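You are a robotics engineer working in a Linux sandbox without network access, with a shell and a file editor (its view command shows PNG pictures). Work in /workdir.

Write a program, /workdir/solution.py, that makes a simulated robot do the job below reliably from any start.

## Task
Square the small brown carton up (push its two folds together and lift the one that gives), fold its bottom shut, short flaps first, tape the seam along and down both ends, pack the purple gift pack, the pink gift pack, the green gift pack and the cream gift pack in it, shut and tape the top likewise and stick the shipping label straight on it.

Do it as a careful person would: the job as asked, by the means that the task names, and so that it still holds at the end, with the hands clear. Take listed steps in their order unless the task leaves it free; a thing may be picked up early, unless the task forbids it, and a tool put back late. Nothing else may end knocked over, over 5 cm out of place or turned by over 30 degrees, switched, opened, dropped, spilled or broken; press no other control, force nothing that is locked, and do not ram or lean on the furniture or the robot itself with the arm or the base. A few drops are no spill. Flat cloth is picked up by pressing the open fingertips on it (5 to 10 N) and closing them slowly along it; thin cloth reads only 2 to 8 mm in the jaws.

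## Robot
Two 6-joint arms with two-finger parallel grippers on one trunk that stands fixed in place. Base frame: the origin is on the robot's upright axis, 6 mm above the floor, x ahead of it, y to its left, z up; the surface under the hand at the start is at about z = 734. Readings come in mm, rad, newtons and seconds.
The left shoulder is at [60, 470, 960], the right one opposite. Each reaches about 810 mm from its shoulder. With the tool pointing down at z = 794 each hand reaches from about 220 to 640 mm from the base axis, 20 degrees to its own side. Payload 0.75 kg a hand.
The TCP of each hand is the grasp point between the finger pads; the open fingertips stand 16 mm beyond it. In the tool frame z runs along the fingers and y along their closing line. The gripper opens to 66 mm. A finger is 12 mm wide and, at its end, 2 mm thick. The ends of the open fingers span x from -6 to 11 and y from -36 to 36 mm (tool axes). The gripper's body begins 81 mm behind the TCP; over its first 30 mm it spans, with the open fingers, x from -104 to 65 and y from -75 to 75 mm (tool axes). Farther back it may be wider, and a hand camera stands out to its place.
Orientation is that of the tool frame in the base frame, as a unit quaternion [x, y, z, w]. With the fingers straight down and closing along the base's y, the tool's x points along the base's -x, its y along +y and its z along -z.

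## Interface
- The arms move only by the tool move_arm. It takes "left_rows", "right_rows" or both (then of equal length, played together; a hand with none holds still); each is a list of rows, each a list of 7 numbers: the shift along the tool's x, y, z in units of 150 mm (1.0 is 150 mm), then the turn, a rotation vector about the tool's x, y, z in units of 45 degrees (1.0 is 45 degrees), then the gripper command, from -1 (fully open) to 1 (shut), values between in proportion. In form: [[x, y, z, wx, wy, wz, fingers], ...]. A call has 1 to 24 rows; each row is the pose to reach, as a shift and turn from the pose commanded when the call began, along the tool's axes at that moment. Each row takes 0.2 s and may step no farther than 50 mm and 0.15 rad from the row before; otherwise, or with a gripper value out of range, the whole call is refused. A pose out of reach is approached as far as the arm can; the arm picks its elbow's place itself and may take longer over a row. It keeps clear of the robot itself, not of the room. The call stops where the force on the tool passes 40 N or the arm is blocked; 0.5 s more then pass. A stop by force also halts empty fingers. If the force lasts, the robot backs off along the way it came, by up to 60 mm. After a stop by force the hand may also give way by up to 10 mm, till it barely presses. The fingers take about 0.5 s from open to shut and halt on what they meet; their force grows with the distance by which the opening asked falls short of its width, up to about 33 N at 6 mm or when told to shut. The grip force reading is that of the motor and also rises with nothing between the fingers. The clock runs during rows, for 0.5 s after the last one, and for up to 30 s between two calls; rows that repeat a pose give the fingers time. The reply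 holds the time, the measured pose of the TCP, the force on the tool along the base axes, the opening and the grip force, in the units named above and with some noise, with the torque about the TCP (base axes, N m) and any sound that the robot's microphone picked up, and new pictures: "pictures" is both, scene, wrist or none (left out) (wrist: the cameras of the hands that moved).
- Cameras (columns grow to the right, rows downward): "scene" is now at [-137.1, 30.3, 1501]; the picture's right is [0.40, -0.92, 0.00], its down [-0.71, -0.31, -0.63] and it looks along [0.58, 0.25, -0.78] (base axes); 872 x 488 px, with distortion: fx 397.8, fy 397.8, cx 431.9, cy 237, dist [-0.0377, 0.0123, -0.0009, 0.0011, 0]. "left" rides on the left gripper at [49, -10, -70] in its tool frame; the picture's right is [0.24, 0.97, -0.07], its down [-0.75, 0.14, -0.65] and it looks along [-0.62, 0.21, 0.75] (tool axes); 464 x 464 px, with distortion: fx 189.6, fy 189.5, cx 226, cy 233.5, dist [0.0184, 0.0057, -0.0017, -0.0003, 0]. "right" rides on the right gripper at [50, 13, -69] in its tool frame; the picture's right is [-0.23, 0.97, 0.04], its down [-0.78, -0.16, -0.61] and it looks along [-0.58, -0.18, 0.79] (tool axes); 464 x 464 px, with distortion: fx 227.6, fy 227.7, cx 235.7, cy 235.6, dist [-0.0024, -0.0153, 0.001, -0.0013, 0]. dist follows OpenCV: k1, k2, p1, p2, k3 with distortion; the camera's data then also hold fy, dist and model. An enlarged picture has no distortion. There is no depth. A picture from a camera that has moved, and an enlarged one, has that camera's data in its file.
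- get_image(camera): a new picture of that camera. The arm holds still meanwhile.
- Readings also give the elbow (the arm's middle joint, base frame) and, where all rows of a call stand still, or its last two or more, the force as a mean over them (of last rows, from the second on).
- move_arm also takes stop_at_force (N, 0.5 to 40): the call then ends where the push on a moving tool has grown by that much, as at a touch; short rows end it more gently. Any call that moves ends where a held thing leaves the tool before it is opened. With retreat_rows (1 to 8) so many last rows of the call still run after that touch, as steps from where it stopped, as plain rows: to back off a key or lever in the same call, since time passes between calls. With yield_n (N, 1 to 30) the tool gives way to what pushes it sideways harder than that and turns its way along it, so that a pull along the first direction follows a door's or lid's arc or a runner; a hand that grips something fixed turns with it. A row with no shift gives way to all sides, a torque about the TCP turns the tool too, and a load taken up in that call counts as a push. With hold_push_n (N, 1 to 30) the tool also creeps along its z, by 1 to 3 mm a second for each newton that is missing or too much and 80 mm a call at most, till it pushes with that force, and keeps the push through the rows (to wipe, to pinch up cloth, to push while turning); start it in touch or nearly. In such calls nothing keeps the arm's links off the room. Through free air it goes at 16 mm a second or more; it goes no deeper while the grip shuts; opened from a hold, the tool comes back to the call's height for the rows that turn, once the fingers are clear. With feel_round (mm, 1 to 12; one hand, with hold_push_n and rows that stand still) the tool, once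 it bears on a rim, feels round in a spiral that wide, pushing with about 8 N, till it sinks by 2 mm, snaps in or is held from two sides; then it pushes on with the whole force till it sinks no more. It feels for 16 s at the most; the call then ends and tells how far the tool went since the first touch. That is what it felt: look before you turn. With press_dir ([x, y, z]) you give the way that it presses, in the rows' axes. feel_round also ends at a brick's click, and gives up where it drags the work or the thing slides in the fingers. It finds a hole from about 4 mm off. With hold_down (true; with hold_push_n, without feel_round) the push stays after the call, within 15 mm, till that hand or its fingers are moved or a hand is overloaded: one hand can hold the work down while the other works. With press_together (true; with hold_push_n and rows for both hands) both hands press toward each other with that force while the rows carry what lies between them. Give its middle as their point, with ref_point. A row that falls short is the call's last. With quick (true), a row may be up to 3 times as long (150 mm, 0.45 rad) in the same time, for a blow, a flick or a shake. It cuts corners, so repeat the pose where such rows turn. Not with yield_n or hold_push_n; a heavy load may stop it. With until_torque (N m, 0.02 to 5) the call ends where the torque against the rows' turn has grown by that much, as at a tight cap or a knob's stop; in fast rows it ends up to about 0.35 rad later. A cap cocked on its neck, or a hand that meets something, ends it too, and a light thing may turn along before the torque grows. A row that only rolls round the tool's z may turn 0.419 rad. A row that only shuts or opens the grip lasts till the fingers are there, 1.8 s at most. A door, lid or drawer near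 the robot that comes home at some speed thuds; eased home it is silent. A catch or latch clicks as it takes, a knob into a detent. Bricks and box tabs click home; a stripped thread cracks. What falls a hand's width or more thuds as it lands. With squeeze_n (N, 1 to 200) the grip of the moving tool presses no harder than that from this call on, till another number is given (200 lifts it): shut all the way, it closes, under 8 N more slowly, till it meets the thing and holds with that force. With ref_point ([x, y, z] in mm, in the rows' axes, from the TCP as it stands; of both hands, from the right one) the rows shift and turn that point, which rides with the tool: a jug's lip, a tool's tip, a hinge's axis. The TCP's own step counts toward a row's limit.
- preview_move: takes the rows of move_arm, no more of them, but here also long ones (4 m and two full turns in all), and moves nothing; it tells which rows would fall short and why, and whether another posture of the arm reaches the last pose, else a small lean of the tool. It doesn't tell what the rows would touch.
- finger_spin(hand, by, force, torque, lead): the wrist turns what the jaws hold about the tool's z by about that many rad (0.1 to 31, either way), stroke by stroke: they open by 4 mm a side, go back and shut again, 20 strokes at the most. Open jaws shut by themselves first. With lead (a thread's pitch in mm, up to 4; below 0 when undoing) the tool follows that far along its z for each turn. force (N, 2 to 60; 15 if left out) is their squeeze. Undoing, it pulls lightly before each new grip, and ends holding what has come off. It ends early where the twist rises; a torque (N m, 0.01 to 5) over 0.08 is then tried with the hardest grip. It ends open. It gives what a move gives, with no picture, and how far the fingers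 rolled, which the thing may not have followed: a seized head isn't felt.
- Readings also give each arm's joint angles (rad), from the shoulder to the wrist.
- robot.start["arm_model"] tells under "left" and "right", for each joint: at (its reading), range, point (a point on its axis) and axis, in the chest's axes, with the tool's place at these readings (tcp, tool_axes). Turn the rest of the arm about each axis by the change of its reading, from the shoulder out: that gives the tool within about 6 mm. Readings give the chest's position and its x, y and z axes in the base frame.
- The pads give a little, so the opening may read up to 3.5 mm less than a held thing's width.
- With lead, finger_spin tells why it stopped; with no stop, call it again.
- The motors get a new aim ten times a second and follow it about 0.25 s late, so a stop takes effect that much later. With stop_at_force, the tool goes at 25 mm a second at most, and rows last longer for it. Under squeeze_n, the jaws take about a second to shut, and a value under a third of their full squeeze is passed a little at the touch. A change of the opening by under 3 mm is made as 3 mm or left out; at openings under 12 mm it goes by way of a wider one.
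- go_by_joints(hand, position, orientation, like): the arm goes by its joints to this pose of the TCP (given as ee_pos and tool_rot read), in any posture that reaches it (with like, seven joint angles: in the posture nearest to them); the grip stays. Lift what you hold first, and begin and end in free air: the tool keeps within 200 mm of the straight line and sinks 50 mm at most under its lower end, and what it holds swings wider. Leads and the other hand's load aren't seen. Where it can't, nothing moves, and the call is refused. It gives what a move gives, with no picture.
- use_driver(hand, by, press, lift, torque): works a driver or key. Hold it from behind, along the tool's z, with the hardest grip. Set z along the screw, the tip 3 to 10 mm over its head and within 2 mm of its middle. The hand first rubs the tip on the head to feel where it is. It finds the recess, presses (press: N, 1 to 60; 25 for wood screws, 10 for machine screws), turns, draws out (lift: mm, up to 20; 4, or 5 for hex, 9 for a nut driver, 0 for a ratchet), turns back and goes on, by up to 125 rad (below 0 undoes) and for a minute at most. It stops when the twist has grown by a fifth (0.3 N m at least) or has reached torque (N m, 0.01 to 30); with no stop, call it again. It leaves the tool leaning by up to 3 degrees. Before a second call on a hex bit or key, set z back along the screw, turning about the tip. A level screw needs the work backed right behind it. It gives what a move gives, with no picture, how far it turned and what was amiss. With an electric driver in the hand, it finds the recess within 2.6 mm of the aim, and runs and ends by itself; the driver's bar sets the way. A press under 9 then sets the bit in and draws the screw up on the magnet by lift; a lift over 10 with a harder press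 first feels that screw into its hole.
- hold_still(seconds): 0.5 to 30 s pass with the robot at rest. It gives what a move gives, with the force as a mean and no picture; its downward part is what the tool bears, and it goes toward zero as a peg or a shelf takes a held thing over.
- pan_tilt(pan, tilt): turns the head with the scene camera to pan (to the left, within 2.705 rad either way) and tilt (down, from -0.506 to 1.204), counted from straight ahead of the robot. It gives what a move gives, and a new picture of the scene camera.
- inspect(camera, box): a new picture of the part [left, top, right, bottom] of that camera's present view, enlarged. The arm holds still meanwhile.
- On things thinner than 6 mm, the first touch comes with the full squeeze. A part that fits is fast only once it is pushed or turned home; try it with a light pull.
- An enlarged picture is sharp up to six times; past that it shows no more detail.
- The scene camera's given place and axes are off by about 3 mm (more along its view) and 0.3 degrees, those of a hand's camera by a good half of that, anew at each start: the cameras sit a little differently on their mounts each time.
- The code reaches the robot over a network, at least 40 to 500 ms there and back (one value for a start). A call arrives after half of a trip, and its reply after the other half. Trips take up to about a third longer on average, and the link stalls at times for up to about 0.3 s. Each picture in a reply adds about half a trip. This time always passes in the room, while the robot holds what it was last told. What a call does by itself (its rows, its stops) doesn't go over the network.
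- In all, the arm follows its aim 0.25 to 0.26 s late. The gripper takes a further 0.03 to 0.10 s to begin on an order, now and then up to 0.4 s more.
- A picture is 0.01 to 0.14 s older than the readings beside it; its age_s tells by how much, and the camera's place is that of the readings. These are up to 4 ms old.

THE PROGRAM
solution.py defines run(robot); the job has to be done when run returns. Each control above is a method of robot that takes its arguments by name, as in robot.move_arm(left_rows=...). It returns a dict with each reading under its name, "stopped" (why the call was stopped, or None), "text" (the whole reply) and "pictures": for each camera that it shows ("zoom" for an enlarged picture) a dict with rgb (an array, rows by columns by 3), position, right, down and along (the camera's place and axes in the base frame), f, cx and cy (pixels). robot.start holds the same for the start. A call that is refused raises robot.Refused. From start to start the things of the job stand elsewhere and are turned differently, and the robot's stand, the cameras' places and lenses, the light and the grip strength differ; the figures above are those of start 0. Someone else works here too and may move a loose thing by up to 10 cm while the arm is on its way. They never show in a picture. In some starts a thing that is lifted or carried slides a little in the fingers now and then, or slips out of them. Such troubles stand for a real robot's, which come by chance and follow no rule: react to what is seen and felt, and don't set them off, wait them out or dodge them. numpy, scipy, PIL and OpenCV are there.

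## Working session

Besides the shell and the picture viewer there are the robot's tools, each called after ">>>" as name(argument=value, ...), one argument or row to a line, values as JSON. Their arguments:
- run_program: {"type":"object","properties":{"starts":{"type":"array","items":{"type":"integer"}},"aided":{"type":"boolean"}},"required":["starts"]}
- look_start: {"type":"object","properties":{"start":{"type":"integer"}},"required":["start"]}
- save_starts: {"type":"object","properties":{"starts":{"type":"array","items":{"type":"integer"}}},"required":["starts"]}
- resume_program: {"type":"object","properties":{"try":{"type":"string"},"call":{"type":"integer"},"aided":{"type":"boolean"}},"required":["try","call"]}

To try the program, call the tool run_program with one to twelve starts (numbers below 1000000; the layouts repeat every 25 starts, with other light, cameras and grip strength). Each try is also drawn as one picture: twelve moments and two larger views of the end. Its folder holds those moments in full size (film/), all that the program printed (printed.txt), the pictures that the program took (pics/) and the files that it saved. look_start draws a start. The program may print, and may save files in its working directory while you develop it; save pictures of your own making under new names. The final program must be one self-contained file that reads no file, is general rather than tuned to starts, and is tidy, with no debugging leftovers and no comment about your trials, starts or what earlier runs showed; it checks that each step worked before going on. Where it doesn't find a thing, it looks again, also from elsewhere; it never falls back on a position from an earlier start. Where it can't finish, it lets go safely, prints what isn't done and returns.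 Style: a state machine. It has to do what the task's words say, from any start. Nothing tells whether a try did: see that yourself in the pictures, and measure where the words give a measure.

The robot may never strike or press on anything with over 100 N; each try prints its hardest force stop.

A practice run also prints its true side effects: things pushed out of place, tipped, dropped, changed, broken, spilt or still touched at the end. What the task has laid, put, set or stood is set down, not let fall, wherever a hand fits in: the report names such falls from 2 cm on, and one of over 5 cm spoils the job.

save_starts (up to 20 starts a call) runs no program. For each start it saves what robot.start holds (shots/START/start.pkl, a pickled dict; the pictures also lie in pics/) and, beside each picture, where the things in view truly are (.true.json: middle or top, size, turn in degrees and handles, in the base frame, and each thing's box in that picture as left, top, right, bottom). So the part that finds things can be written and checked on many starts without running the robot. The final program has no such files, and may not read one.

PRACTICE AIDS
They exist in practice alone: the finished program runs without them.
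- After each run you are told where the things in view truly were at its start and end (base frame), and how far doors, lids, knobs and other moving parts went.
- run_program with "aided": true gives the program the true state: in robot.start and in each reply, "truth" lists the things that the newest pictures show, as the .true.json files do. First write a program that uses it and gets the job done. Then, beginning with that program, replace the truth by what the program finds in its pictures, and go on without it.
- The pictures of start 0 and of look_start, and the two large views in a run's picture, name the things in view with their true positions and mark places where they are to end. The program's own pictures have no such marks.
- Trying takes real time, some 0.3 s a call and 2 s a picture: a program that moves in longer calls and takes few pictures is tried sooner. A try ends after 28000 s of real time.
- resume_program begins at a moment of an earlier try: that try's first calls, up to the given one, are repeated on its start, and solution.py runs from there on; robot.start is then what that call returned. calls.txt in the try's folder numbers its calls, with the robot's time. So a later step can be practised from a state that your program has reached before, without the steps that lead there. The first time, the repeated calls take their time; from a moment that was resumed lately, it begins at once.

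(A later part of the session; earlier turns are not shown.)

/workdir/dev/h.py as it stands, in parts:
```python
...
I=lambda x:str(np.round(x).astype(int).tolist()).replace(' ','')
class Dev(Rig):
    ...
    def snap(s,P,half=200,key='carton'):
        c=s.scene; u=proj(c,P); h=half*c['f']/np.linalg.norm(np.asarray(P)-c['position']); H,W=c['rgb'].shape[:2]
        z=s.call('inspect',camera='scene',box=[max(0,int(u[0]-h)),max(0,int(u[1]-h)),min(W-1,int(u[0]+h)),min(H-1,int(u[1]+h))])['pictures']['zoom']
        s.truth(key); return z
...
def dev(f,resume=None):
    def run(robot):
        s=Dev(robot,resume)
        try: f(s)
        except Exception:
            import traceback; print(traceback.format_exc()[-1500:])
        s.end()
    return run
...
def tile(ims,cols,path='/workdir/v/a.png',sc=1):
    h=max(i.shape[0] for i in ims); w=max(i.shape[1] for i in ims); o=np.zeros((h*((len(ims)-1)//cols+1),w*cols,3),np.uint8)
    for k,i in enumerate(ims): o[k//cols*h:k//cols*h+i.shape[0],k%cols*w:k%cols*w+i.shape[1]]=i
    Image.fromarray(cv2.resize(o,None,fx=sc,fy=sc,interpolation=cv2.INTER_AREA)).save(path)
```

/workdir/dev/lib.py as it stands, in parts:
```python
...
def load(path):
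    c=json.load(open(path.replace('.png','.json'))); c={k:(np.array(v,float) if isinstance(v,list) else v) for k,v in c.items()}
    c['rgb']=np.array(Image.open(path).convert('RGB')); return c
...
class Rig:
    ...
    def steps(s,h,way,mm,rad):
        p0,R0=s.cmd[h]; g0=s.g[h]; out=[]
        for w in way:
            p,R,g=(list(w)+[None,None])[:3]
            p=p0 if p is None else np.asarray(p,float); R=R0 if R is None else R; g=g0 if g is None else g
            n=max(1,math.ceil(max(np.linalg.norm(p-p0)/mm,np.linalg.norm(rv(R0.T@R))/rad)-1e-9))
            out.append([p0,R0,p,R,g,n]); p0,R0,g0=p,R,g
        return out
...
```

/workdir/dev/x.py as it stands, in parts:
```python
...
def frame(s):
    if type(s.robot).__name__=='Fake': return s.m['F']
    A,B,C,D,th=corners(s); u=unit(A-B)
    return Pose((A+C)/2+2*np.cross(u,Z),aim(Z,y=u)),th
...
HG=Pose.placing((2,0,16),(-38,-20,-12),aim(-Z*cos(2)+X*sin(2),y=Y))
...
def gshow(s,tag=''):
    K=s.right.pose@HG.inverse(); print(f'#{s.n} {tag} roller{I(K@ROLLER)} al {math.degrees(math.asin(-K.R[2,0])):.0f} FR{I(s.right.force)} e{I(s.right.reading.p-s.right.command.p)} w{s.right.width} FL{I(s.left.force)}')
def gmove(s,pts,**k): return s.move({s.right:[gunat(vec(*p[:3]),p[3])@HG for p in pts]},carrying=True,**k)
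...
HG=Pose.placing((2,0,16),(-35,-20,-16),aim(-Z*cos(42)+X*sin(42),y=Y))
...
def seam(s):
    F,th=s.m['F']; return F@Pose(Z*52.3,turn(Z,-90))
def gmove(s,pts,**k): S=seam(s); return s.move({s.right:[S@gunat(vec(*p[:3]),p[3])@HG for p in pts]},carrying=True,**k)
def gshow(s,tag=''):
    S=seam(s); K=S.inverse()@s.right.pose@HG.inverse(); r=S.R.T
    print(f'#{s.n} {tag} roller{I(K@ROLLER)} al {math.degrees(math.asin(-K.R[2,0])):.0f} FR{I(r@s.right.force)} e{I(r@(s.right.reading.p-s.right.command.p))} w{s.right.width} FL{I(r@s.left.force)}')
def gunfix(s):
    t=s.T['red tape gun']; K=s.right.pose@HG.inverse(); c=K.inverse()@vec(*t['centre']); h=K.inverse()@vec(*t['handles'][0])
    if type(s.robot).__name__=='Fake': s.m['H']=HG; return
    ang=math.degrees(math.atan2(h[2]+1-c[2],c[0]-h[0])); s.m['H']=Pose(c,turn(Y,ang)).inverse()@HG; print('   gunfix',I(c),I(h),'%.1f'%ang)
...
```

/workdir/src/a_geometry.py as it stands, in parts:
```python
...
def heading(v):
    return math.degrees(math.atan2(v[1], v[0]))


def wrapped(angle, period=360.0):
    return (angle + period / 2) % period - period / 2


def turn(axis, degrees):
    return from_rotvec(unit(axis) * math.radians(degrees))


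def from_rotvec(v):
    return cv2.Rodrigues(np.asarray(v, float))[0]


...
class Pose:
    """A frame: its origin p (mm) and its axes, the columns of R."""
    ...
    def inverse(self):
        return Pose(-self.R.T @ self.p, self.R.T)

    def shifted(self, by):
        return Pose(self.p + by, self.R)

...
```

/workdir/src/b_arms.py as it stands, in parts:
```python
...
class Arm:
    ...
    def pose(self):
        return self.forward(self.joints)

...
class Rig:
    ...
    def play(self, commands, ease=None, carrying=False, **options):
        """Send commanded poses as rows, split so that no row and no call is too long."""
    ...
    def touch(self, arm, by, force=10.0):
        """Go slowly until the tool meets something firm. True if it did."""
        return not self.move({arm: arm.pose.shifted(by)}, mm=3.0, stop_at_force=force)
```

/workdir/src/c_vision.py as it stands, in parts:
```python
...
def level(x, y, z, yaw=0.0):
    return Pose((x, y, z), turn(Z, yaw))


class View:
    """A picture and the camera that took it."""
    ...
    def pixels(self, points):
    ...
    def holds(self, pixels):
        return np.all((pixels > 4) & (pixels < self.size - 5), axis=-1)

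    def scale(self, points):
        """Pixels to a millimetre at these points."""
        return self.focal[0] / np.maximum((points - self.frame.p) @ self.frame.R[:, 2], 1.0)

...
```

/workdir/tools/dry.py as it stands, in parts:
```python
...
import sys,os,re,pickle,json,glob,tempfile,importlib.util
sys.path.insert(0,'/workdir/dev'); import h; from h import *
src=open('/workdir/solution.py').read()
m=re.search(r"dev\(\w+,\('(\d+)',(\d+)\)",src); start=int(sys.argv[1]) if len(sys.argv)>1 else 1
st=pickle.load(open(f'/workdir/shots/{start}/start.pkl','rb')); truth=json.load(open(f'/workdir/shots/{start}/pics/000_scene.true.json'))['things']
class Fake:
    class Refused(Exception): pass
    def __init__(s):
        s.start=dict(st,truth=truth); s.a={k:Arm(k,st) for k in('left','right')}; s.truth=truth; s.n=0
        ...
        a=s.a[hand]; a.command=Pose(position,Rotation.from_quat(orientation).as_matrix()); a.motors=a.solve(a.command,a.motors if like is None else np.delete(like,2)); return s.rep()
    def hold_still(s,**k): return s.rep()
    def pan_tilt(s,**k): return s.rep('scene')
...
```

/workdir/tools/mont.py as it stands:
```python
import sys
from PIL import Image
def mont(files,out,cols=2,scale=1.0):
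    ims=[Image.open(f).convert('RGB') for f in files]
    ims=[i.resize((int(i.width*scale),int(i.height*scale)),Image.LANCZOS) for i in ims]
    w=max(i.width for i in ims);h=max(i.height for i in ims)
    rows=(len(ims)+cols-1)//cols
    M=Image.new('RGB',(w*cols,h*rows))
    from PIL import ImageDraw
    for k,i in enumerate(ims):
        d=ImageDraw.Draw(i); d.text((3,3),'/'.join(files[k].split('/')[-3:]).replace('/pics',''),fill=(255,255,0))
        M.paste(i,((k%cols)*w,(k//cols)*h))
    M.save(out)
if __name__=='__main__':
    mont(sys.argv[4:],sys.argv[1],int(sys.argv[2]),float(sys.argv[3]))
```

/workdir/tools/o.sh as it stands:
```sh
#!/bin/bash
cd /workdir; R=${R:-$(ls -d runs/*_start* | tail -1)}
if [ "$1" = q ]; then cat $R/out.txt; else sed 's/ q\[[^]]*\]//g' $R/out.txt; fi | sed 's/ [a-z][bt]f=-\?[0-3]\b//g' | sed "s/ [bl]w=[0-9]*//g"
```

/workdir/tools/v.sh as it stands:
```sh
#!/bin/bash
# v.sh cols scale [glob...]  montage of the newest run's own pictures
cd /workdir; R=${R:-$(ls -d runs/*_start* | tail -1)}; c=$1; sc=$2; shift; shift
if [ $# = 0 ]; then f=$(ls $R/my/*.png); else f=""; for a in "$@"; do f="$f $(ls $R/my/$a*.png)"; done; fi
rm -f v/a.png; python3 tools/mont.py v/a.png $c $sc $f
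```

```bash
cd /workdir && python3 - <<'E'
from PIL import Image
import sys; sys.path.insert(0,'dev')
from h import *
def c(p,box,sc): 
    im=Image.open(p).convert('RGB').crop(box); return np.array(im.resize((int(im.width*sc),int(im.height*sc)),Image.LANCZOS))
tile([c('runs/046_start1/my/104_zoom.png',(250,0,620,330),1.4),c('runs/043_start1/my/120_zoom.png',(250,50,620,380),1.4),c('runs/043_start1/my/121_right.png',(0,0,464,464),1),c('runs/061_start1/my/103_zoom.png',(290,190,450,360),2.7),c('runs/062_start1/my/107_zoom.png',(300,50,500,230),2.6),c('runs/062_start1/my/111_zoom.png',(300,70,500,250),2.6)],3)
E
```

```text
(no output)
```

View /workdir/v/a.png

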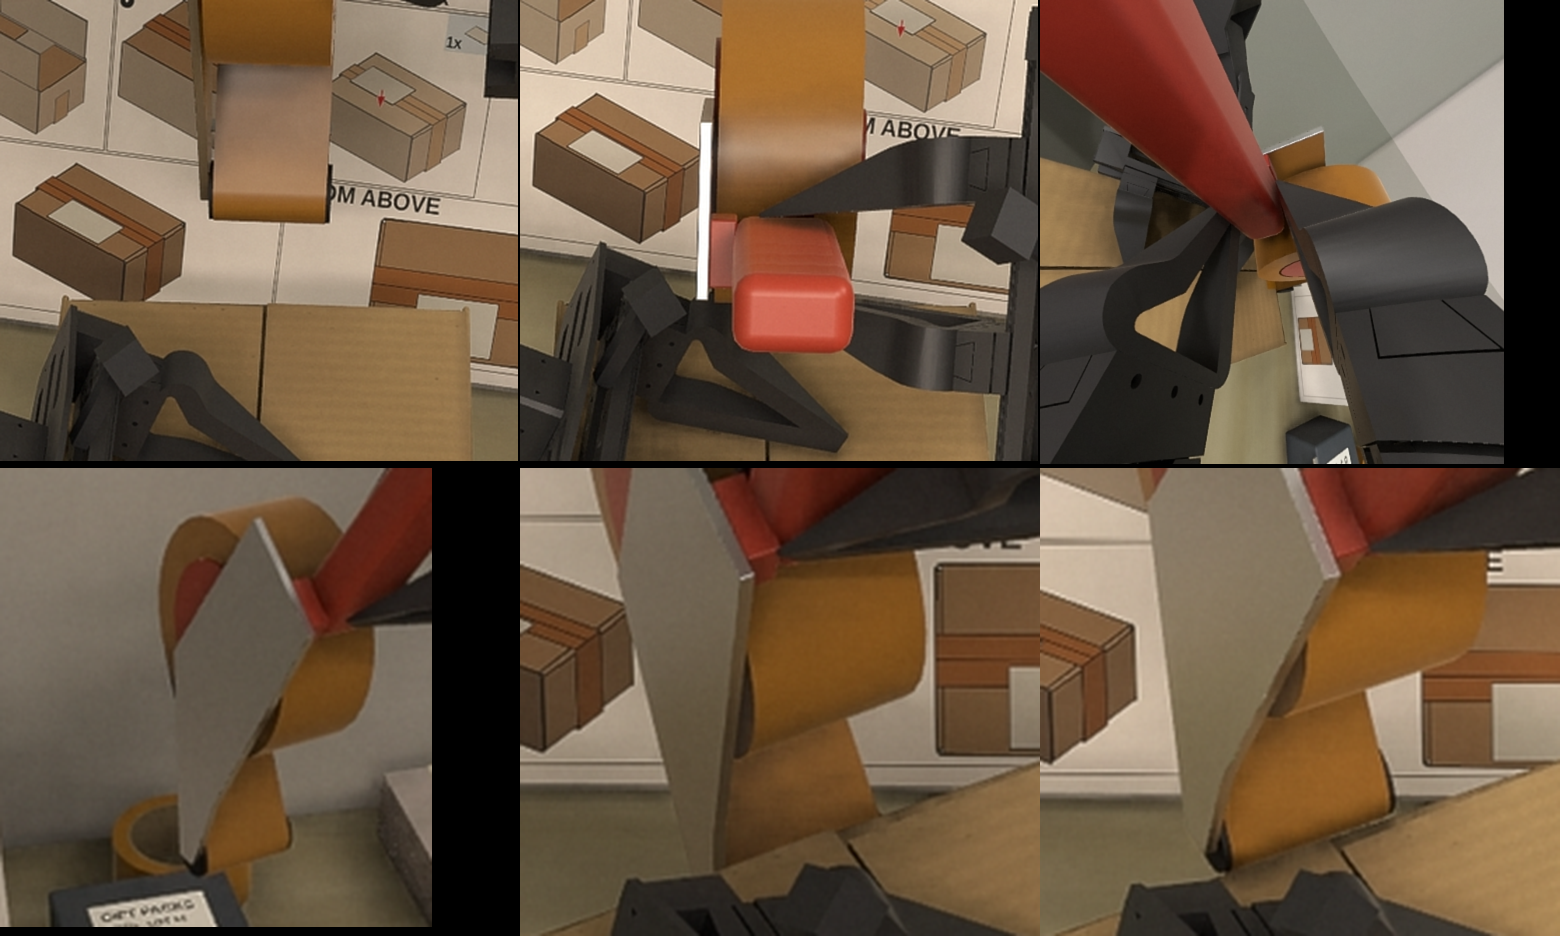

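```bash
cd /workdir && ls runs/046_start1/film runs/043_start1/film | tr '\n' ' '; python3 - <<'E'
from PIL import Image
import sys; sys.path.insert(0,'dev')
from h import *
for p in sorted(glob.glob('runs/046_start1/film/*'))[-3:]: print(p,Image.open(p).size)
print(Image.open('runs/046_start1/film.png').size)
E
R=runs/046_start1 tools/v.sh 2 0.8 122 127 131 132
```

```text
runs/043_start1/film: 00_153s.png 01_154s.png 02_154s.png 03_163s.png 04_172s.png 05_172s.png 06_182s.png 07_182s.png 08_191s.png 09_204s.png 10_204s.png 11_205s.png  runs/046_start1/film: 00_153s.png 01_155s.png 02_167s.png 03_167s.png 04_176s.png 05_185s.png 06_196s.png 07_207s.png 08_222s.png 09_222s.png 10_235s.png 11_239s.png runs/046_start1/film/09_222s.png (640, 400)
runs/046_start1/film/10_235s.png (640, 400)
runs/046_start1/film/11_239s.png (640, 400)
(1280, 1000)
```

View /workdir/v/a.png

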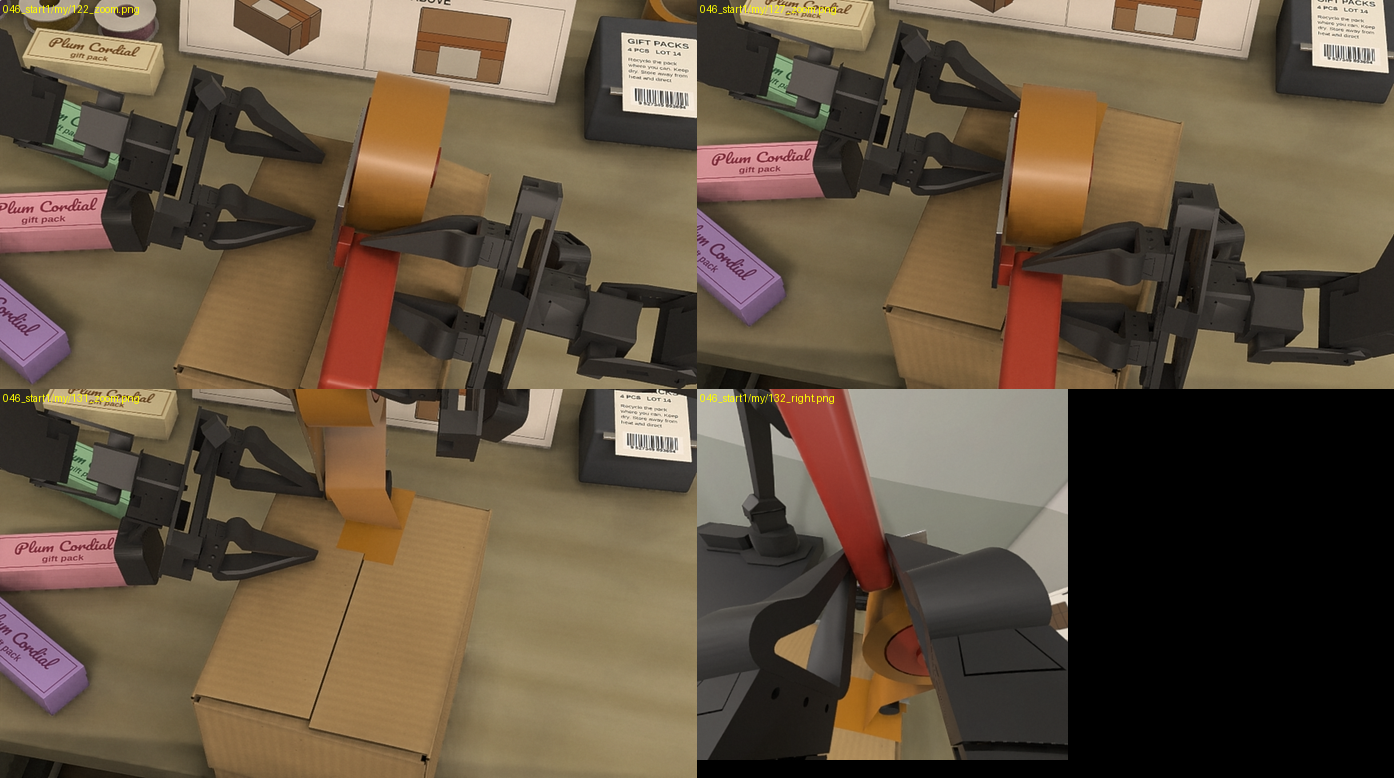

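View /workdir/runs/046_start1/film.png

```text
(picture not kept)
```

```bash
cd /workdir && cat > solution.py <<'E'
import sys; sys.path.insert(0,'/workdir/dev')
from x import *
def f(s):
    L,R=s.left,s.right; F,th=s.m['F']; S=seam(s); heard=[]
    c=s.call
    def call(n,**k):
        r=c(n,**k); heard.append('rip' in r['text'].replace('grip','')); return r
    s.save=lambda:None; s.call=call
    assert gmove(s,[(165,0,35,55),(100,0,35,45)],mm=15); gshow(s); gunfix(s)
    for z in (12,8,4,0,-6,-12,-20):
        assert gmove(s,[(100,0,20,45),(100,0,z,45)],mm=3); s.call('hold_still',seconds=1); gshow(s,z)
        assert gmove(s,[(85,0,z,45),(85,0,35,45)],mm=4); gshow(s,'up',any(heard))
        if any(heard): break
run=dev(f,('062',107))
E
python3 tools/dry.py
```

```text
dry ok
```

>>> resume_program(
  try="062_start1",
  call=107,
  aided=true,
)

```text
start 1: the program ran to its end; ended at 179 s after 1 calls; force stops 0; side effects: order carton front bottom is still touched; order gun is still touched; order carton back bottom is still touched; picture: runs/063_start1/film.png
truly, at the start (base frame, mm): small brown carton middle [378.0, 60.0, 737.0], turned -99.0 degrees; purple gift pack middle [364.0, 347.0, 752.0], turned -127.0 degrees; small brown carton inside top [334.0, 67.0, 824.0], turned -99.0 degrees; pink gift pack middle [479.0, 327.0, 752.0], turned -82.0 degrees; green gift pack middle [597.0, 325.0, 752.0], turned -115.0 degrees; cream gift pack middle [710.0, 328.0, 752.0], turned -96.0 degrees; shipping label middle [672.0, -265.0, 811.0], turned -93.0 degrees; small brown carton back wall middle [352.0, -108.0, 747.0], turned to 178.0 degrees (shut 90.0, open 0.0); small brown carton back bottom flap middle [260.0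, -94.0, 747.0], turned to 0.0 degrees (shut 90.0, open 0.0); small brown carton back top flap middle [445.0, -122.0, 747.0], turned to 0.0 degrees (shut 90.0, open 0.0); small brown carton left wall middle [383.0, 95.0, 744.0], turned to 2.0 degrees (shut 90.0, open 0.0); small brown carton front bottom flap middle [285.0, 74.0, 737.0], turned to 0.0 degrees (shut 90.0, open 0.0); small brown carton front top flap middle [471.0, 46.0, 737.0], turned to 0.0 degrees (shut 90.0, open 0.0); small brown carton left bottom flap middle [294.0, 108.0, 744.0], turned to 0.0 degrees (shut 90.0, open 0.0); small brown carton left top flap middle [472.0, 81.0, 744.0], turned to 0.0 degrees (shut 90.0, open 0.0); red tape gun middle [443.0, -438.0, 765.0], turned 4.0 degrees
truly, at the end (base frame, mm): small brown carton middle [427.0, -118.0, 872.0], turned 24.0 degrees; purple gift pack middle [364.0, 347.0, 752.0], turned -127.0 degrees; small brown carton inside top [392.0, -39.0, 917.0], turned 24.0 degrees; pink gift pack middle [479.0, 327.0, 752.0], turned -82.0 degrees; green gift pack middle [597.0, 325.0, 752.0], turned -115.0 degrees; cream gift pack middle [710.0, 328.0, 752.0], turned -96.0 degrees; shipping label middle [672.0, -265.0, 811.0], turned -93.0 degrees; small brown carton front bottom flap middle [410.0, -78.0, 923.0], turned to 89.7 degrees (shut 90.0, open 0.0); small brown carton back bottom flap middle [380.0, 4.0, 923.0], turned to 89.7 degrees (shut 90.0, open 0.0); red tape gun middle [521.0, 21.0, 1008.0], turned 19.0 degrees; small brown carton left bottom flap middle [324.0, -71.0, 919.0], turned to 89.7 degrees (shut 90.0, open 0.0); small brown carton right bottom flap middle [466.0, -4.0, 919.0], turned to 89.7 degrees (shut 90.0, open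 0.0); small brown carton back wall middle [363.0, 43.0, 872.0], turned to 92.3 degrees (shut 90.0, open 0.0); small brown carton left wall middle [283.0, -87.0, 872.0], turned to 87.7 degrees (shut 90.0, open 0.0); small brown carton right wall middle [506.0, 12.0, 872.0], turned to 87.7 degrees (shut 90.0, open 0.0); small brown carton back top flap middle [364.0, 40.0, 778.0], turned to 4.2 degrees (shut 90.0, open 0.0)
truly, parts that move: small brown carton back wall turns from 90 (shut) to 0 (open) degrees: 178 at the start, 92.3 to 178 on the way, 92.3 at the end; small brown carton back bottom flap turns from 90 (shut) to 0 (open) degrees: 0 at the start, 0 to 90.3 on the way, 89.7 at the end; small brown carton back top flap turns from 90 (shut) to 0 (open) degrees: 0 at the start, 0 to 4.6 on the way, 4.2 at the end; small brown carton left wall turns from 90 (shut) to 0 (open) degrees: 2 at the start, 2 to 87.7 on the way, 87.7 at the end; small brown carton front bottom flap turns from 90 (shut) to 0 (open) degrees: 0 at the start, 0 to 90.3 on the way, 89.7 at the end; small brown carton front top flap turns from 90 (shut) to 0 (open) degrees: 0 at the start, 0 to 0 on the way, 0 at the end; small brown carton left bottom flap turns from 90 (shut) to 0 (open) degrees: 0 at the start, 0 to 90.3 on the way, 89.7 at the end; small brown carton left top flap turns from 90 (shut) to 0 (open) degrees: 0 at the start, 0 to 0 on the way, -0 at the end
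```

```bash
cd /workdir && tools/o.sh | cut -c1-160; tools/v.sh 3 0.6 *zoom
```

```text
#108   !! ['stopped in row 6 (right hand): the arm was blocked; the commanded pose is now the measured one']
Traceback (most recent call last):
  File "/workdir/dev/h.py", line 55, in run
    try: f(s)
         ~^^^
  File "solution.py", line 9, in f
    assert gmove(s,[(165,0,35,55),(100,0,35,45)],mm=15); gshow(s); gunfix(s)
           ~~~~~^^^^^^^^^^^^^^^^^^^^^^^^^^^^^^^^^^^^^^^
AssertionError
ls: cannot access 'runs/063_start1/my/*zoom*.png': No such file or directory
Traceback (most recent call last):
  File "/workdir/tools/mont.py", line 15, in <module>
    mont(sys.argv[4:],sys.argv[1],int(sys.argv[2]),float(sys.argv[3]))
    ~~~~^^^^^^^^^^^^^^^^^^^^^^^^^^^^^^^^^^^^^^^^^^^^^^^^^^^^^^^^^^^^^^
  File "/workdir/tools/mont.py", line 6, in mont
    w=max(i.width for i in ims);h=max(i.height for i in ims)
ValueError: max() iterable argument is empty
```

View /workdir/v/a.png

```text
The path /workdir/v/a.png does not exist. Please provide a valid path.
```

```bash
cd /workdir && sed -i "s/assert gmove(s,\[(165,0,35,55),(100,0,35,45)\],mm=15)/assert gmove(s,[(75,0,35,50),(100,0,35,45)],mm=15)/; s/'062',107/'062',113/" solution.py && python3 tools/dry.py
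```

```text
dry ok
```

>>> resume_program(
  try="062_start1",
  call=113,
  aided=true,
)

```text
start 1: the program ran to its end; ended at 198 s after 7 calls; force stops 0; side effects: order carton front bottom is still touched; order gun is still touched; order carton back bottom is still touched; picture: runs/064_start1/film.png
truly, at the start (base frame, mm): small brown carton middle [378.0, 60.0, 737.0], turned -99.0 degrees; purple gift pack middle [364.0, 347.0, 752.0], turned -127.0 degrees; small brown carton inside top [334.0, 67.0, 824.0], turned -99.0 degrees; pink gift pack middle [479.0, 327.0, 752.0], turned -82.0 degrees; green gift pack middle [597.0, 325.0, 752.0], turned -115.0 degrees; cream gift pack middle [710.0, 328.0, 752.0], turned -96.0 degrees; shipping label middle [672.0, -265.0, 811.0], turned -93.0 degrees; small brown carton back wall middle [352.0, -108.0, 747.0], turned to 178.0 degrees (shut 90.0, open 0.0); small brown carton back bottom flap middle [260.0, -94.0, 747.0], turned to 0.0 degrees (shut 90.0, open 0.0); small brown carton back top flap middle [445.0, -122.0, 747.0], turned to 0.0 degrees (shut 90.0, open 0.0); small brown carton left wall middle [383.0, 95.0, 744.0], turned to 2.0 degrees (shut 90.0, open 0.0); small brown carton front bottom flap middle [285.0, 74.0, 737.0], turned to 0.0 degrees (shut 90.0, open 0.0); small brown carton front top flap middle [471.0, 46.0, 737.0], turned to 0.0 degrees (shut 90.0, open 0.0); small brown carton left bottom flap middle [294.0, 108.0, 744.0], turned to 0.0 degrees (shut 90.0, open 0.0); small brown carton left top flap middle [472.0, 81.0, 744.0], turned to 0.0 degrees (shut 90.0, open 0.0); red tape gun middle [443.0, -438.0, 765.0], turned 4.0 degrees
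truly, at the end (base frame, mm): small brown carton middle [427.0, -118.0, 872.0], turned 24.0 degrees; purple gift pack middle [364.0, 347.0, 752.0], turned -127.0 degrees; small brown carton inside top [391.0, -38.0, 917.0], turned 24.0 degrees; pink gift pack middle [479.0, 327.0, 752.0], turned -82.0 degrees; green gift pack middle [597.0, 325.0, 752.0], turned -115.0 degrees; cream gift pack middle [710.0, 328.0, 752.0], turned -96.0 degrees; shipping label middle [672.0, -265.0, 811.0], turned -93.0 degrees; small brown carton front bottom flap middle [409.0, -78.0, 922.0], turned to 90.2 degrees (shut 90.0, open 0.0); small brown carton back bottom flap middle [380.0, 4.0, 922.0], turned to 90.3 degrees (shut 90.0, open 0.0); red tape gun middle [412.0, -30.0, 1088.0], turned 23.0 degrees; small brown carton left bottom flap middle [323.0, -70.0, 919.0], turned to 90.3 degrees (shut 90.0, open 0.0); small brown carton right bottom flap middle [466.0, -4.0, 919.0], turned to 90.3 degrees (shut 90.0, open 0.0); small brown carton back wall middle [362.0, 43.0, 872.0], turned to 92.2 degrees (shut 90.0, open 0.0); small brown carton left wall middle [283.0, -86.0, 872.0], turned to 87.8 degrees (shut 90.0, open 0.0); small brown carton right wall middle [506.0, 12.0, 872.0], turned to 87.8 degrees (shut 90.0, open 0.0); small brown carton back top flap middle [363.0, 40.0, 778.0], turned to 4.4 degrees (shut 90.0, open 0.0)
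truly, parts that move: small brown carton back wall turns from 90 (shut) to 0 (open) degrees: 178 at the start, 92.2 to 178 on the way, 92.2 at the end; small brown carton back bottom flap turns from 90 (shut) to 0 (open) degrees: 0 at the start, 0 to 90.3 on the way, 90.3 at the end; small brown carton back top flap turns from 90 (shut) to 0 (open) degrees: 0 at the start, 0 to 4.6 on the way, 4.4 at the end; small brown carton left wall turns from 90 (shut) to 0 (open) degrees: 2 at the start, 2 to 87.8 on the way, 87.8 at the end; small brown carton front bottom flap turns from 90 (shut) to 0 (open) degrees: 0 at the start, 0 to 90.3 on the way, 90.2 at the end; small brown carton front top flap turns from 90 (shut) to 0 (open) degrees: 0 at the start, -1.5 to 0 on the way, -1.5 at the end; small brown carton left bottom flap turns from 90 (shut) to 0 (open) degrees: 0 at the start, 0 to 90.3 on the way, 90.3 at the end; small brown carton left top flap turns from 90 (shut) to 0 (open) degrees: 0 at the start, 0 to 0 on the way, -0 at the end
```

```bash
cd /workdir && tools/o.sh | cut -c1-130; tools/v.sh 4 0.45 *zoom
```

```text
#114  roller[99,0,32] al 46 FR[-1,0,-1] e[0,2,-9] w22.2 FL[-1,1,23]
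#115 TRUTH [ [427,-118,872] yaw 24.0 tilt 90] [red tape gun [428,-17,1088] yaw 30.0 tilt 95] bbf=90 btf=4 fbf=90 lbf=90 rbf=90 rw=
      gun off [5,0,-3] [-88,-23,3]
   gunfix [3,-1,-6] [-90,-23,0] 4.1
#117 12 roller[101,2,9] al 45 FR[4,1,-1] e[2,1,-16] w22.2 FL[0,2,22]
#118 TRUTH [ [427,-118,872] yaw 24.0 tilt 90] [red tape gun [425,-21,1069] yaw 24.0 tilt 91] bbf=90 btf=4 fbf=90 lbf=90 rbf=90 rw=
      gun off [-1,-1,0] [-94,-21,-1]
#119   !! ['heard: rip']
#119 up roller[83,-2,27] al 46 FR[2,0,-9] e[6,1,-38] w22.2 FL[2,3,23]
#120 TRUTH [ [427,-118,872] yaw 24.0 tilt 90] [red tape gun [412,-30,1088] yaw 23.0 tilt 91] bbf=90 btf=4 fbf=90 lbf=90 rbf=90 rw=
      gun off [-1,0,1] [-94,-22,-1]
```

View /workdir/v/a.png

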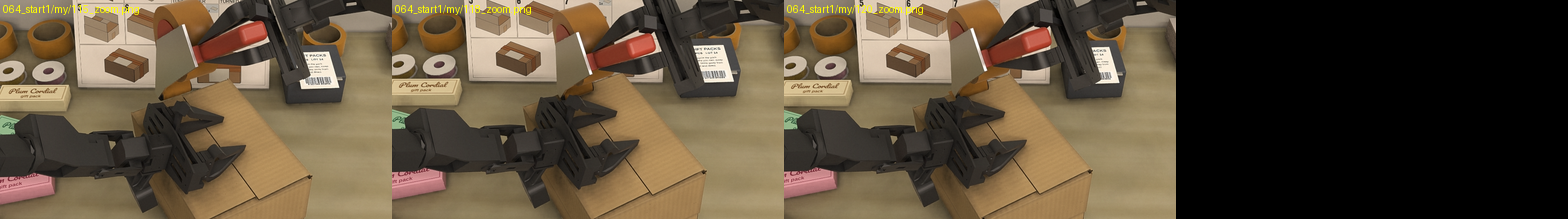

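```bash
cd /workdir && python3 - <<'E'
import sys; sys.path.insert(0,'dev')
from h import *
best=[]
for j in glob.glob('runs/*/my/*.json'):
    d=json.load(open(j)); t=d.get('truth',{}).get('red tape gun') if isinstance(d.get('truth'),dict) else None
    if t and 'f' in d and t.get('tilt',0)<3:
        sc=d['f']/np.linalg.norm(vec(*t['centre'])-vec(*d['position'])); best.append((round(sc,2),j,t['box'] if 'box' in t else None))
for b in sorted(best,key=lambda b:-b[0])[:25]: print(b)
E
ls runs/00[2-9]*/pics | head -40 | tr '\n' ' '; ls v
```

```text
(np.float64(1.7), 'runs/014_start1/my/008_zoom.json', None)
(np.float64(1.62), 'runs/014_start1/my/022_zoom.json', None)
(np.float64(1.62), 'runs/014_start1/my/042_zoom.json', None)
(np.float64(1.62), 'runs/013_start1/my/011_zoom.json', None)
(np.float64(1.6), 'runs/014_start1/my/032_zoom.json', None)
(np.float64(1.53), 'runs/014_start1/my/012_zoom.json', None)
(np.float64(1.31), 'runs/030_start1/my/008_zoom.json', None)
(np.float64(1.31), 'runs/030_start1/my/009_zoom.json', None)
(np.float64(1.29), 'runs/030_start1/my/007_zoom.json', None)
(np.float64(1.29), 'runs/030_start1/my/011_zoom.json', None)
(np.float64(1.29), 'runs/030_start1/my/010_zoom.json', None)
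(np.float64(1.29), 'runs/030_start1/my/006_zoom.json', None)
(np.float64(1.23), 'runs/030_start4/my/011_zoom.json', None)
(np.float64(1.23), 'runs/030_start4/my/010_zoom.json', None)
(np.float64(1.23), 'runs/030_start4/my/008_zoom.json', None)
(np.float64(1.23), 'runs/030_start4/my/009_zoom.json', None)
(np.float64(1.22), 'runs/030_start4/my/007_zoom.json', None)
(np.float64(1.22), 'runs/030_start4/my/006_zoom.json', None)
(np.float64(1.22), 'runs/057_start1/my/007_zoom.json', None)
(np.float64(1.22), 'runs/058_start1/my/040_zoom.json', None)
(np.float64(1.21), 'runs/058_start1/my/008_zoom.json', None)
(np.float64(1.2), 'runs/058_start1/my/122_zoom.json', None)
(np.float64(1.19), 'runs/058_start1/my/058_zoom.json', None)
(np.float64(1.1), 'runs/013_start1/my/006_right.json', None)
(np.float64(1.09), 'runs/035_start1/my/071_zoom.json', None)
runs/002_start0/pics: 000_left.json 000_left.png 000_right.json 000_right.png 000_scene.json 000_scene.png 003_scene.json 003_scene.png 004_zoom.json 004_zoom.png 005_zoom.json 005_zoom.png 006_zoom.json 006_zoom.png 007_zoom.json 007_zoom.png 008_zoom.json 008_zoom.png 009_zoom.json 009_zoom.png 010_zoom.json 010_zoom.png 011_zoom.json 011_zoom.png 012_zoom.json 012_zoom.png  runs/003_start0/pics: 000_left.json 000_left.png 000_right.json 000_right.png 000_scene.json 000_scene.png 001_scene.json 001_scene.png 003_zoom.json 003_zoom.png 006_zoom.json a.png
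b.png
left.png
right.png
```

```bash
cd /workdir && cat >> dev/h.py <<'E'
def truegun(t,near=None):
    c=vec(*t['centre']); h=vec(*t['handles'][0]); best=None
    for R0 in ([near.R] if near else [turn(Z,t['yaw'])@turn(Y,a)@turn(X,t['tilt']) for a in(0,30,60)]):
        def res(v):
            R=from_rotvec(v)@R0; return np.r_[R@vec(-94,-18,-1)+c-h,wrapped(heading(R[:,0])-t['yaw'])*np.hypot(*R[:2,0])*2,(math.degrees(math.acos(np.clip(R[2,2],-1,1)))-t['tilt'])*2]
        r=least_squares(res,np.full(3,1e-3))
        if best is None or r.cost<best[0]: best=r.cost,Pose(c,from_rotvec(r.x)@R0)
    return best[1]
def loadpic(p):
    d=json.load(open(p[:-4]+'.json')); d['rgb']=np.array(Image.open(p).convert('RGB')); return d
E
python3 - <<'E'
import sys; sys.path.insert(0,'dev')
from h import *
def rect(d,K,c,sc=2.2):
    v=View(d); a,b=np.meshgrid(np.arange(-170,180,1/sc),np.arange(80,-90,-1/sc))
    px=v.pixels(K@np.stack([a,b,a*0+c],-1)).astype(np.float32); im=cv2.remap(d['rgb'],px,None,cv2.INTER_CUBIC)
    im=np.clip(im*1.4,0,255).astype(np.uint8)
    for x in range(-150,180,25):
        for y in range(-75,80,25): cv2.circle(im,(int((x+170)*sc),int((80-y)*sc)),2 if x%50==0 and y%50==0 else 1,(0,255,0) if x or y else (0,0,255),-1)
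    return im
o=[]
for p in('runs/062_start1/my/119_zoom.png','runs/062_start1/my/113_zoom.png'):
    d=loadpic(p); o.append(rect(d,truegun(d['truth']['red tape gun']),-29))
for p in('runs/058_start1/my/008_zoom.png','runs/013_start1/my/006_right.png'):
    d=loadpic(p); o.append(rect(d,truegun(d['truth']['red tape gun']),-26))
K=level(396,-294,763,60)
for p in sorted(glob.glob('runs/00[23]_start0/pics/*.png')):
    d=load(p[:-4]) if 0 else loadpic(p)
    try: v=View(d)
    except Exception as e: print(p,list(d)); break
    if v.holds(v.pixels(K@vec(100,-40,0))): print(p,v.scale(K.p),I(K.inverse()@v.frame.p))
tile(o,2)
E
```

```text
runs/002_start0/pics/000_right.png 0.6586376727958072 [191,291,248]
runs/002_start0/pics/000_scene.png 0.4973912653367465 [14,624,738]
runs/002_start0/pics/003_scene.png 0.44053918674140513 [-8,602,741]
runs/002_start0/pics/009_zoom.png 1.3266685550837491 [-8,602,741]
runs/002_start0/pics/010_zoom.png 2.6731596202977146 [-8,602,741]
runs/002_start0/pics/012_zoom.png 0.8844826168158518 [-8,602,741]
runs/003_start0/pics/000_right.png 0.6586376727958072 [191,291,248]
runs/003_start0/pics/000_scene.png 0.4973912653367465 [14,624,738]
runs/003_start0/pics/001_scene.png 0.4394363284597657 [-9,604,737]
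runs/003_start0/pics/003_zoom.png 1.4094120092153455 [-9,604,737]
runs/003_start0/pics/006_zoom.png 1.4094120092153455 [-9,604,737]
runs/003_start0/pics/007_zoom.png 2.2949336454127924 [-9,604,737]
runs/003_start0/pics/009_zoom.png 2.295091021562389 [-9,604,737]
runs/003_start0/pics/012_zoom.png 2.295091021562389 [-9,604,737]
runs/003_start0/pics/013_right.png 227.6 [140,108,248]
```

View /workdir/v/a.png

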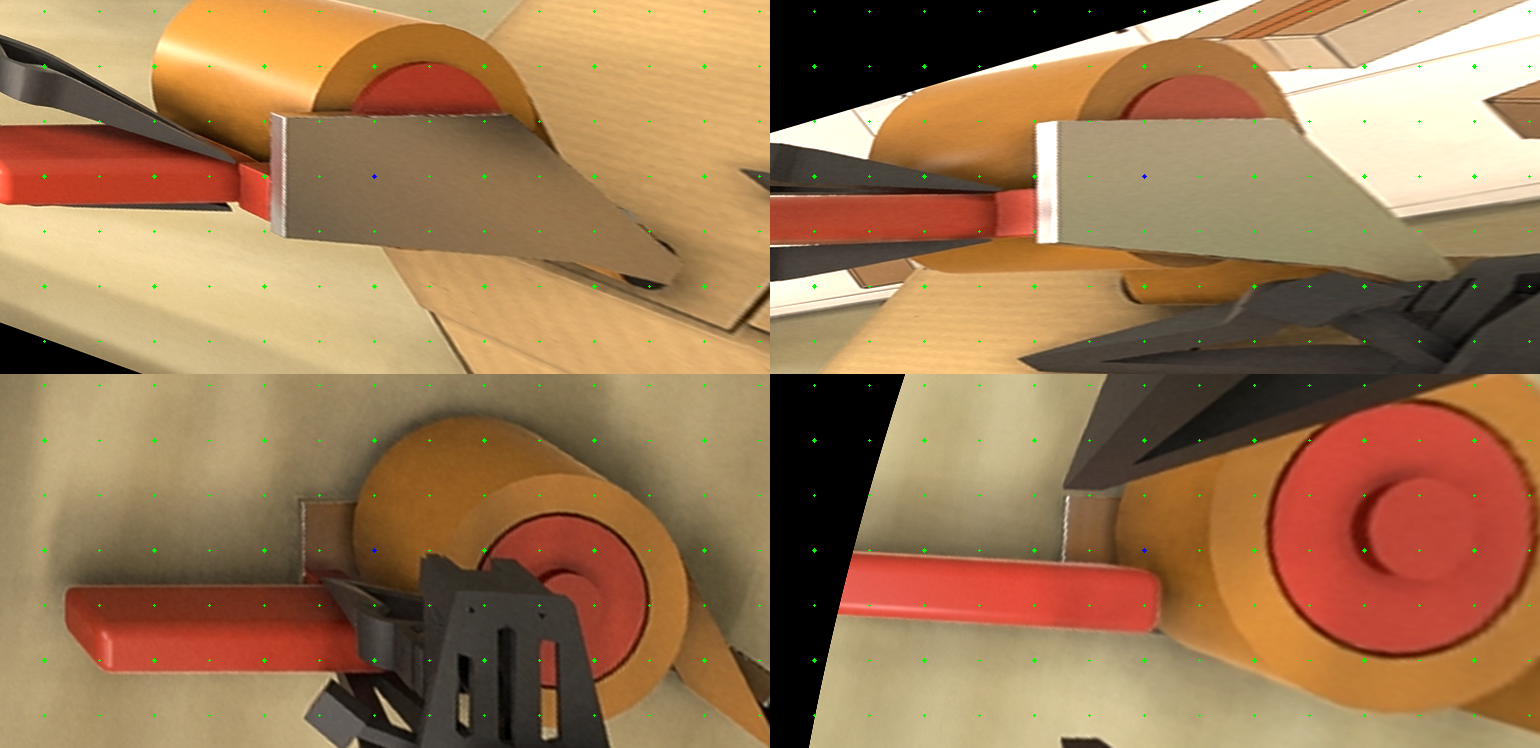

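```bash
cd /workdir
cat >> dev/x.py <<'E'
ROLLER=vec(139,-48,0)
def gshow(s,tag='',pic=True):
    S=seam(s); K=S.inverse()@s.right.pose@s.m['H'].inverse(); r=S.R.T; al=lambda K:math.degrees(math.atan2(-K.R[2,0],K.R[0,0]))
    o=f'#{s.n} {tag} roller{I(K@ROLLER)} al {al(K):.0f} FR{I(r@s.right.force)} e{I(r@(s.right.reading.p-s.right.command.p))} w{s.right.width} FL{I(r@s.left.force)}'
    if pic:
        s.snap((S@K@ROLLER)*.7+S.p*.3,150,'none'); T=S.inverse()@truegun(s.T['red tape gun'],S@K); c=s.T['small brown carton']
        o+=f' TRUE{I(T@ROLLER)} al {al(T):.0f} c{I(np.degrees(T.R[[0,2],2]))} box{I(S.inverse()@vec(*c["centre"])+vec(0,87,52.3))}'
    print(o)
def press(s,a,n=20,d=-Z):
    for k in range(5):
        f=-a.force@d
        if f>n-2: break
        s.play({a:[a.command.shifted(d*min(8,(n-f)/2)*t) for t in(.33,.66,1)]})
E
cat > solution.py <<'E'
import sys; sys.path.insert(0,'/workdir/dev')
from x import *
def f(s):
    L,R=s.left,s.right; F,th=s.m['F']; S=seam(s); s.m['H']=HG
    assert gmove(s,[(75,0,35,50),(112,0,35,45)],mm=15)
    assert gmove(s,[(112,0,8,45)],mm=4); gshow(s)
    assert gmove(s,[(55,0,4,45)],mm=4); gshow(s)
    V=S.R[:,1]; c=L.command; s.play({L:[c.shifted(Z*15),c.shifted(Z*30),c.shifted(Z*30+V*30),c.shifted(Z*30+V*62),c.shifted(Z*15+V*62),c.shifted(Z*7+V*62),c.shifted(V*62)]}); press(s,L); gshow(s)
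    assert gmove(s,[(0,0,4,45)],mm=4); gshow(s)
    assert gmove(s,[(-30,0,4,25),(-60,0,4,25)],mm=4); gshow(s)
    assert gmove(s,[(-128,0,4,25)],mm=4); gshow(s)
    assert gmove(s,[(-140,0,-4,28),(-138,0,-20,32)],mm=4); gshow(s)
    assert gmove(s,[(-134,0,-62,35)],mm=4); gshow(s)
    for al in(45,55,65,75):
        assert gmove(s,[(-134-(al-45)*.3,0,-62,al)],mm=4,rad=.04); gshow(s)
    assert gmove(s,[(-170,0,-62,75)],mm=4); gshow(s)
run=dev(f,('062',113))
E
python3 tools/dry.py
```

```text
DRY #131 right limit [79,-36,155,199,14,-86]
DRY #133 right limit [75,-34,152,176,7,-58]
dry ok
```

>>> resume_program(
  try="062_start1",
  call=113,
  aided=true,
)

```text
start 1: the program ran to its end; ended at 216 s after 13 calls; force stops 0; side effects: order carton back bottom is still touched; order carton front bottom is still touched; order gun is still touched; picture: runs/065_start1/film.png
truly, at the start (base frame, mm): small brown carton middle [378.0, 60.0, 737.0], turned -99.0 degrees; purple gift pack middle [364.0, 347.0, 752.0], turned -127.0 degrees; small brown carton inside top [334.0, 67.0, 824.0], turned -99.0 degrees; pink gift pack middle [479.0, 327.0, 752.0], turned -82.0 degrees; green gift pack middle [597.0, 325.0, 752.0], turned -115.0 degrees; cream gift pack middle [710.0, 328.0, 752.0], turned -96.0 degrees; shipping label middle [672.0, -265.0, 811.0], turned -93.0 degrees; small brown carton back wall middle [352.0, -108.0, 747.0], turned to 178.0 degrees (shut 90.0, open 0.0); small brown carton back bottom flap middle [260.0, -94.0, 747.0], turned to 0.0 degrees (shut 90.0, open 0.0); small brown carton back top flap middle [445.0, -122.0, 747.0], turned to 0.0 degrees (shut 90.0, open 0.0); small brown carton left wall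 middle [383.0, 95.0, 744.0], turned to 2.0 degrees (shut 90.0, open 0.0); small brown carton front bottom flap middle [285.0, 74.0, 737.0], turned to 0.0 degrees (shut 90.0, open 0.0); small brown carton front top flap middle [471.0, 46.0, 737.0], turned to 0.0 degrees (shut 90.0, open 0.0); small brown carton left bottom flap middle [294.0, 108.0, 744.0], turned to 0.0 degrees (shut 90.0, open 0.0); small brown carton left top flap middle [472.0, 81.0, 744.0], turned to 0.0 degrees (shut 90.0, open 0.0); red tape gun middle [443.0, -438.0, 765.0], turned 4.0 degrees
truly, at the end (base frame, mm): small brown carton middle [402.0, -86.0, 872.0], turned 22.0 degrees; purple gift pack middle [364.0, 347.0, 752.0], turned -127.0 degrees; small brown carton inside top [369.0, -4.0, 915.0], turned 22.0 degrees; pink gift pack middle [479.0, 327.0, 752.0], turned -82.0 degrees; green gift pack middle [597.0, 325.0, 752.0], turned -115.0 degrees; cream gift pack middle [710.0, 328.0, 752.0], turned -96.0 degrees; shipping label middle [672.0, -265.0, 811.0], turned -93.0 degrees; small brown carton back bottom flap middle [358.0, 39.0, 920.0], turned to 90.2 degrees (shut 90.0, open 0.0); small brown carton front bottom flap middle [385.0, -44.0, 921.0], turned to 90.3 degrees (shut 90.0, open 0.0); small brown carton left bottom flap middle [299.0, -33.0, 917.0], turned to 90.3 degrees (shut 90.0, open 0.0); red tape gun middle [201.0, -119.0, 1033.0], turned 26.0 degrees; small brown carton right bottom flap middle [444.0, 27.0, 916.0], turned to 90.4 degrees (shut 90.0, open 0.0); small brown carton back wall middle [342.0, 78.0, 868.0], turned to 91.9 degrees (shut 90.0, open 0.0); small brown carton left wall middle [259.0, -49.0, 870.0], turned to 88.1 degrees (shut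 90.0, open 0.0); small brown carton right wall middle [485.0, 41.0, 870.0], turned to 88.1 degrees (shut 90.0, open 0.0); small brown carton front top flap middle [403.0, -89.0, 778.0], turned to -2.0 degrees (shut 90.0, open 0.0)
truly, parts that move: small brown carton back wall turns from 90 (shut) to 0 (open) degrees: 178 at the start, 91.8 to 178 on the way, 91.9 at the end; small brown carton back bottom flap turns from 90 (shut) to 0 (open) degrees: 0 at the start, 0 to 90.3 on the way, 90.2 at the end; small brown carton back top flap turns from 90 (shut) to 0 (open) degrees: 0 at the start, 0 to 17.2 on the way, 17.2 at the end; small brown carton left wall turns from 90 (shut) to 0 (open) degrees: 2 at the start, 2 to 88.2 on the way, 88.1 at the end; small brown carton front bottom flap turns from 90 (shut) to 0 (open) degrees: 0 at the start, 0 to 90.3 on the way, 90.3 at the end; small brown carton front top flap turns from 90 (shut) to 0 (open) degrees: 0 at the start, -2 to 0 on the way, -2 at the end; small brown carton left bottom flap turns from 90 (shut) to 0 (open) degrees: 0 at the start, 0 to 90.3 on the way, 90.3 at the end; small brown carton left top flap turns from 90 (shut) to 0 (open) degrees: 0 at the start, 0 to 0 on the way, 0 at the end
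```

```bash
cd /workdir && tools/o.sh | cut -c1-190; tools/v.sh 4 0.45 *zoom
```

```text
#115  roller[116,-1,14] al 44 FR[1,0,2] e[1,-1,-6] w22.2 FL[0,2,23] TRUE[120,16,15] al 42 c[2,-4] box[-4,-1,0]
#117  roller[71,-9,21] al 42 FR[19,5,0] e[12,-6,-15] w22.9 FL[-3,0,23] TRUE[82,15,26] al 37 c[3,-5] box[-5,0,0]
#119  roller[60,1,17] al 43 FR[7,3,-2] e[5,1,-16] w22.6 FL[-8,-2,21] TRUE[67,59,25] al 38 c[10,-14] box[-14,39,0]
#121  roller[13,-11,14] al 43 FR[12,-1,-1] e[11,-5,-15] w22.9 FL[-8,0,23] TRUE[30,11,18] al 37 c[3,-3] box[-14,39,0]
#124  roller[-52,-4,18] al 23 FR[10,3,-3] e[6,-3,-7] w21.8 FL[-9,1,22] TRUE[-43,4,15] al 20 c[2,0] box[-14,39,0]
#126   !! ['right hand out of reach, approached as far as the arm can: row 15 (row 15: joint 4 at its end (1 is at the shoulder); short by 6.0 mm and 0.0 rad)']
Traceback (most recent call last):
  File "/workdir/dev/h.py", line 55, in run
    try: f(s)
         ~^^^
  File "solution.py", line 11, in f
    assert gmove(s,[(-128,0,4,25)],mm=4); gshow(s)
           ~~~~~^^^^^^^^^^^^^^^^^^^^^^^^
AssertionError
```

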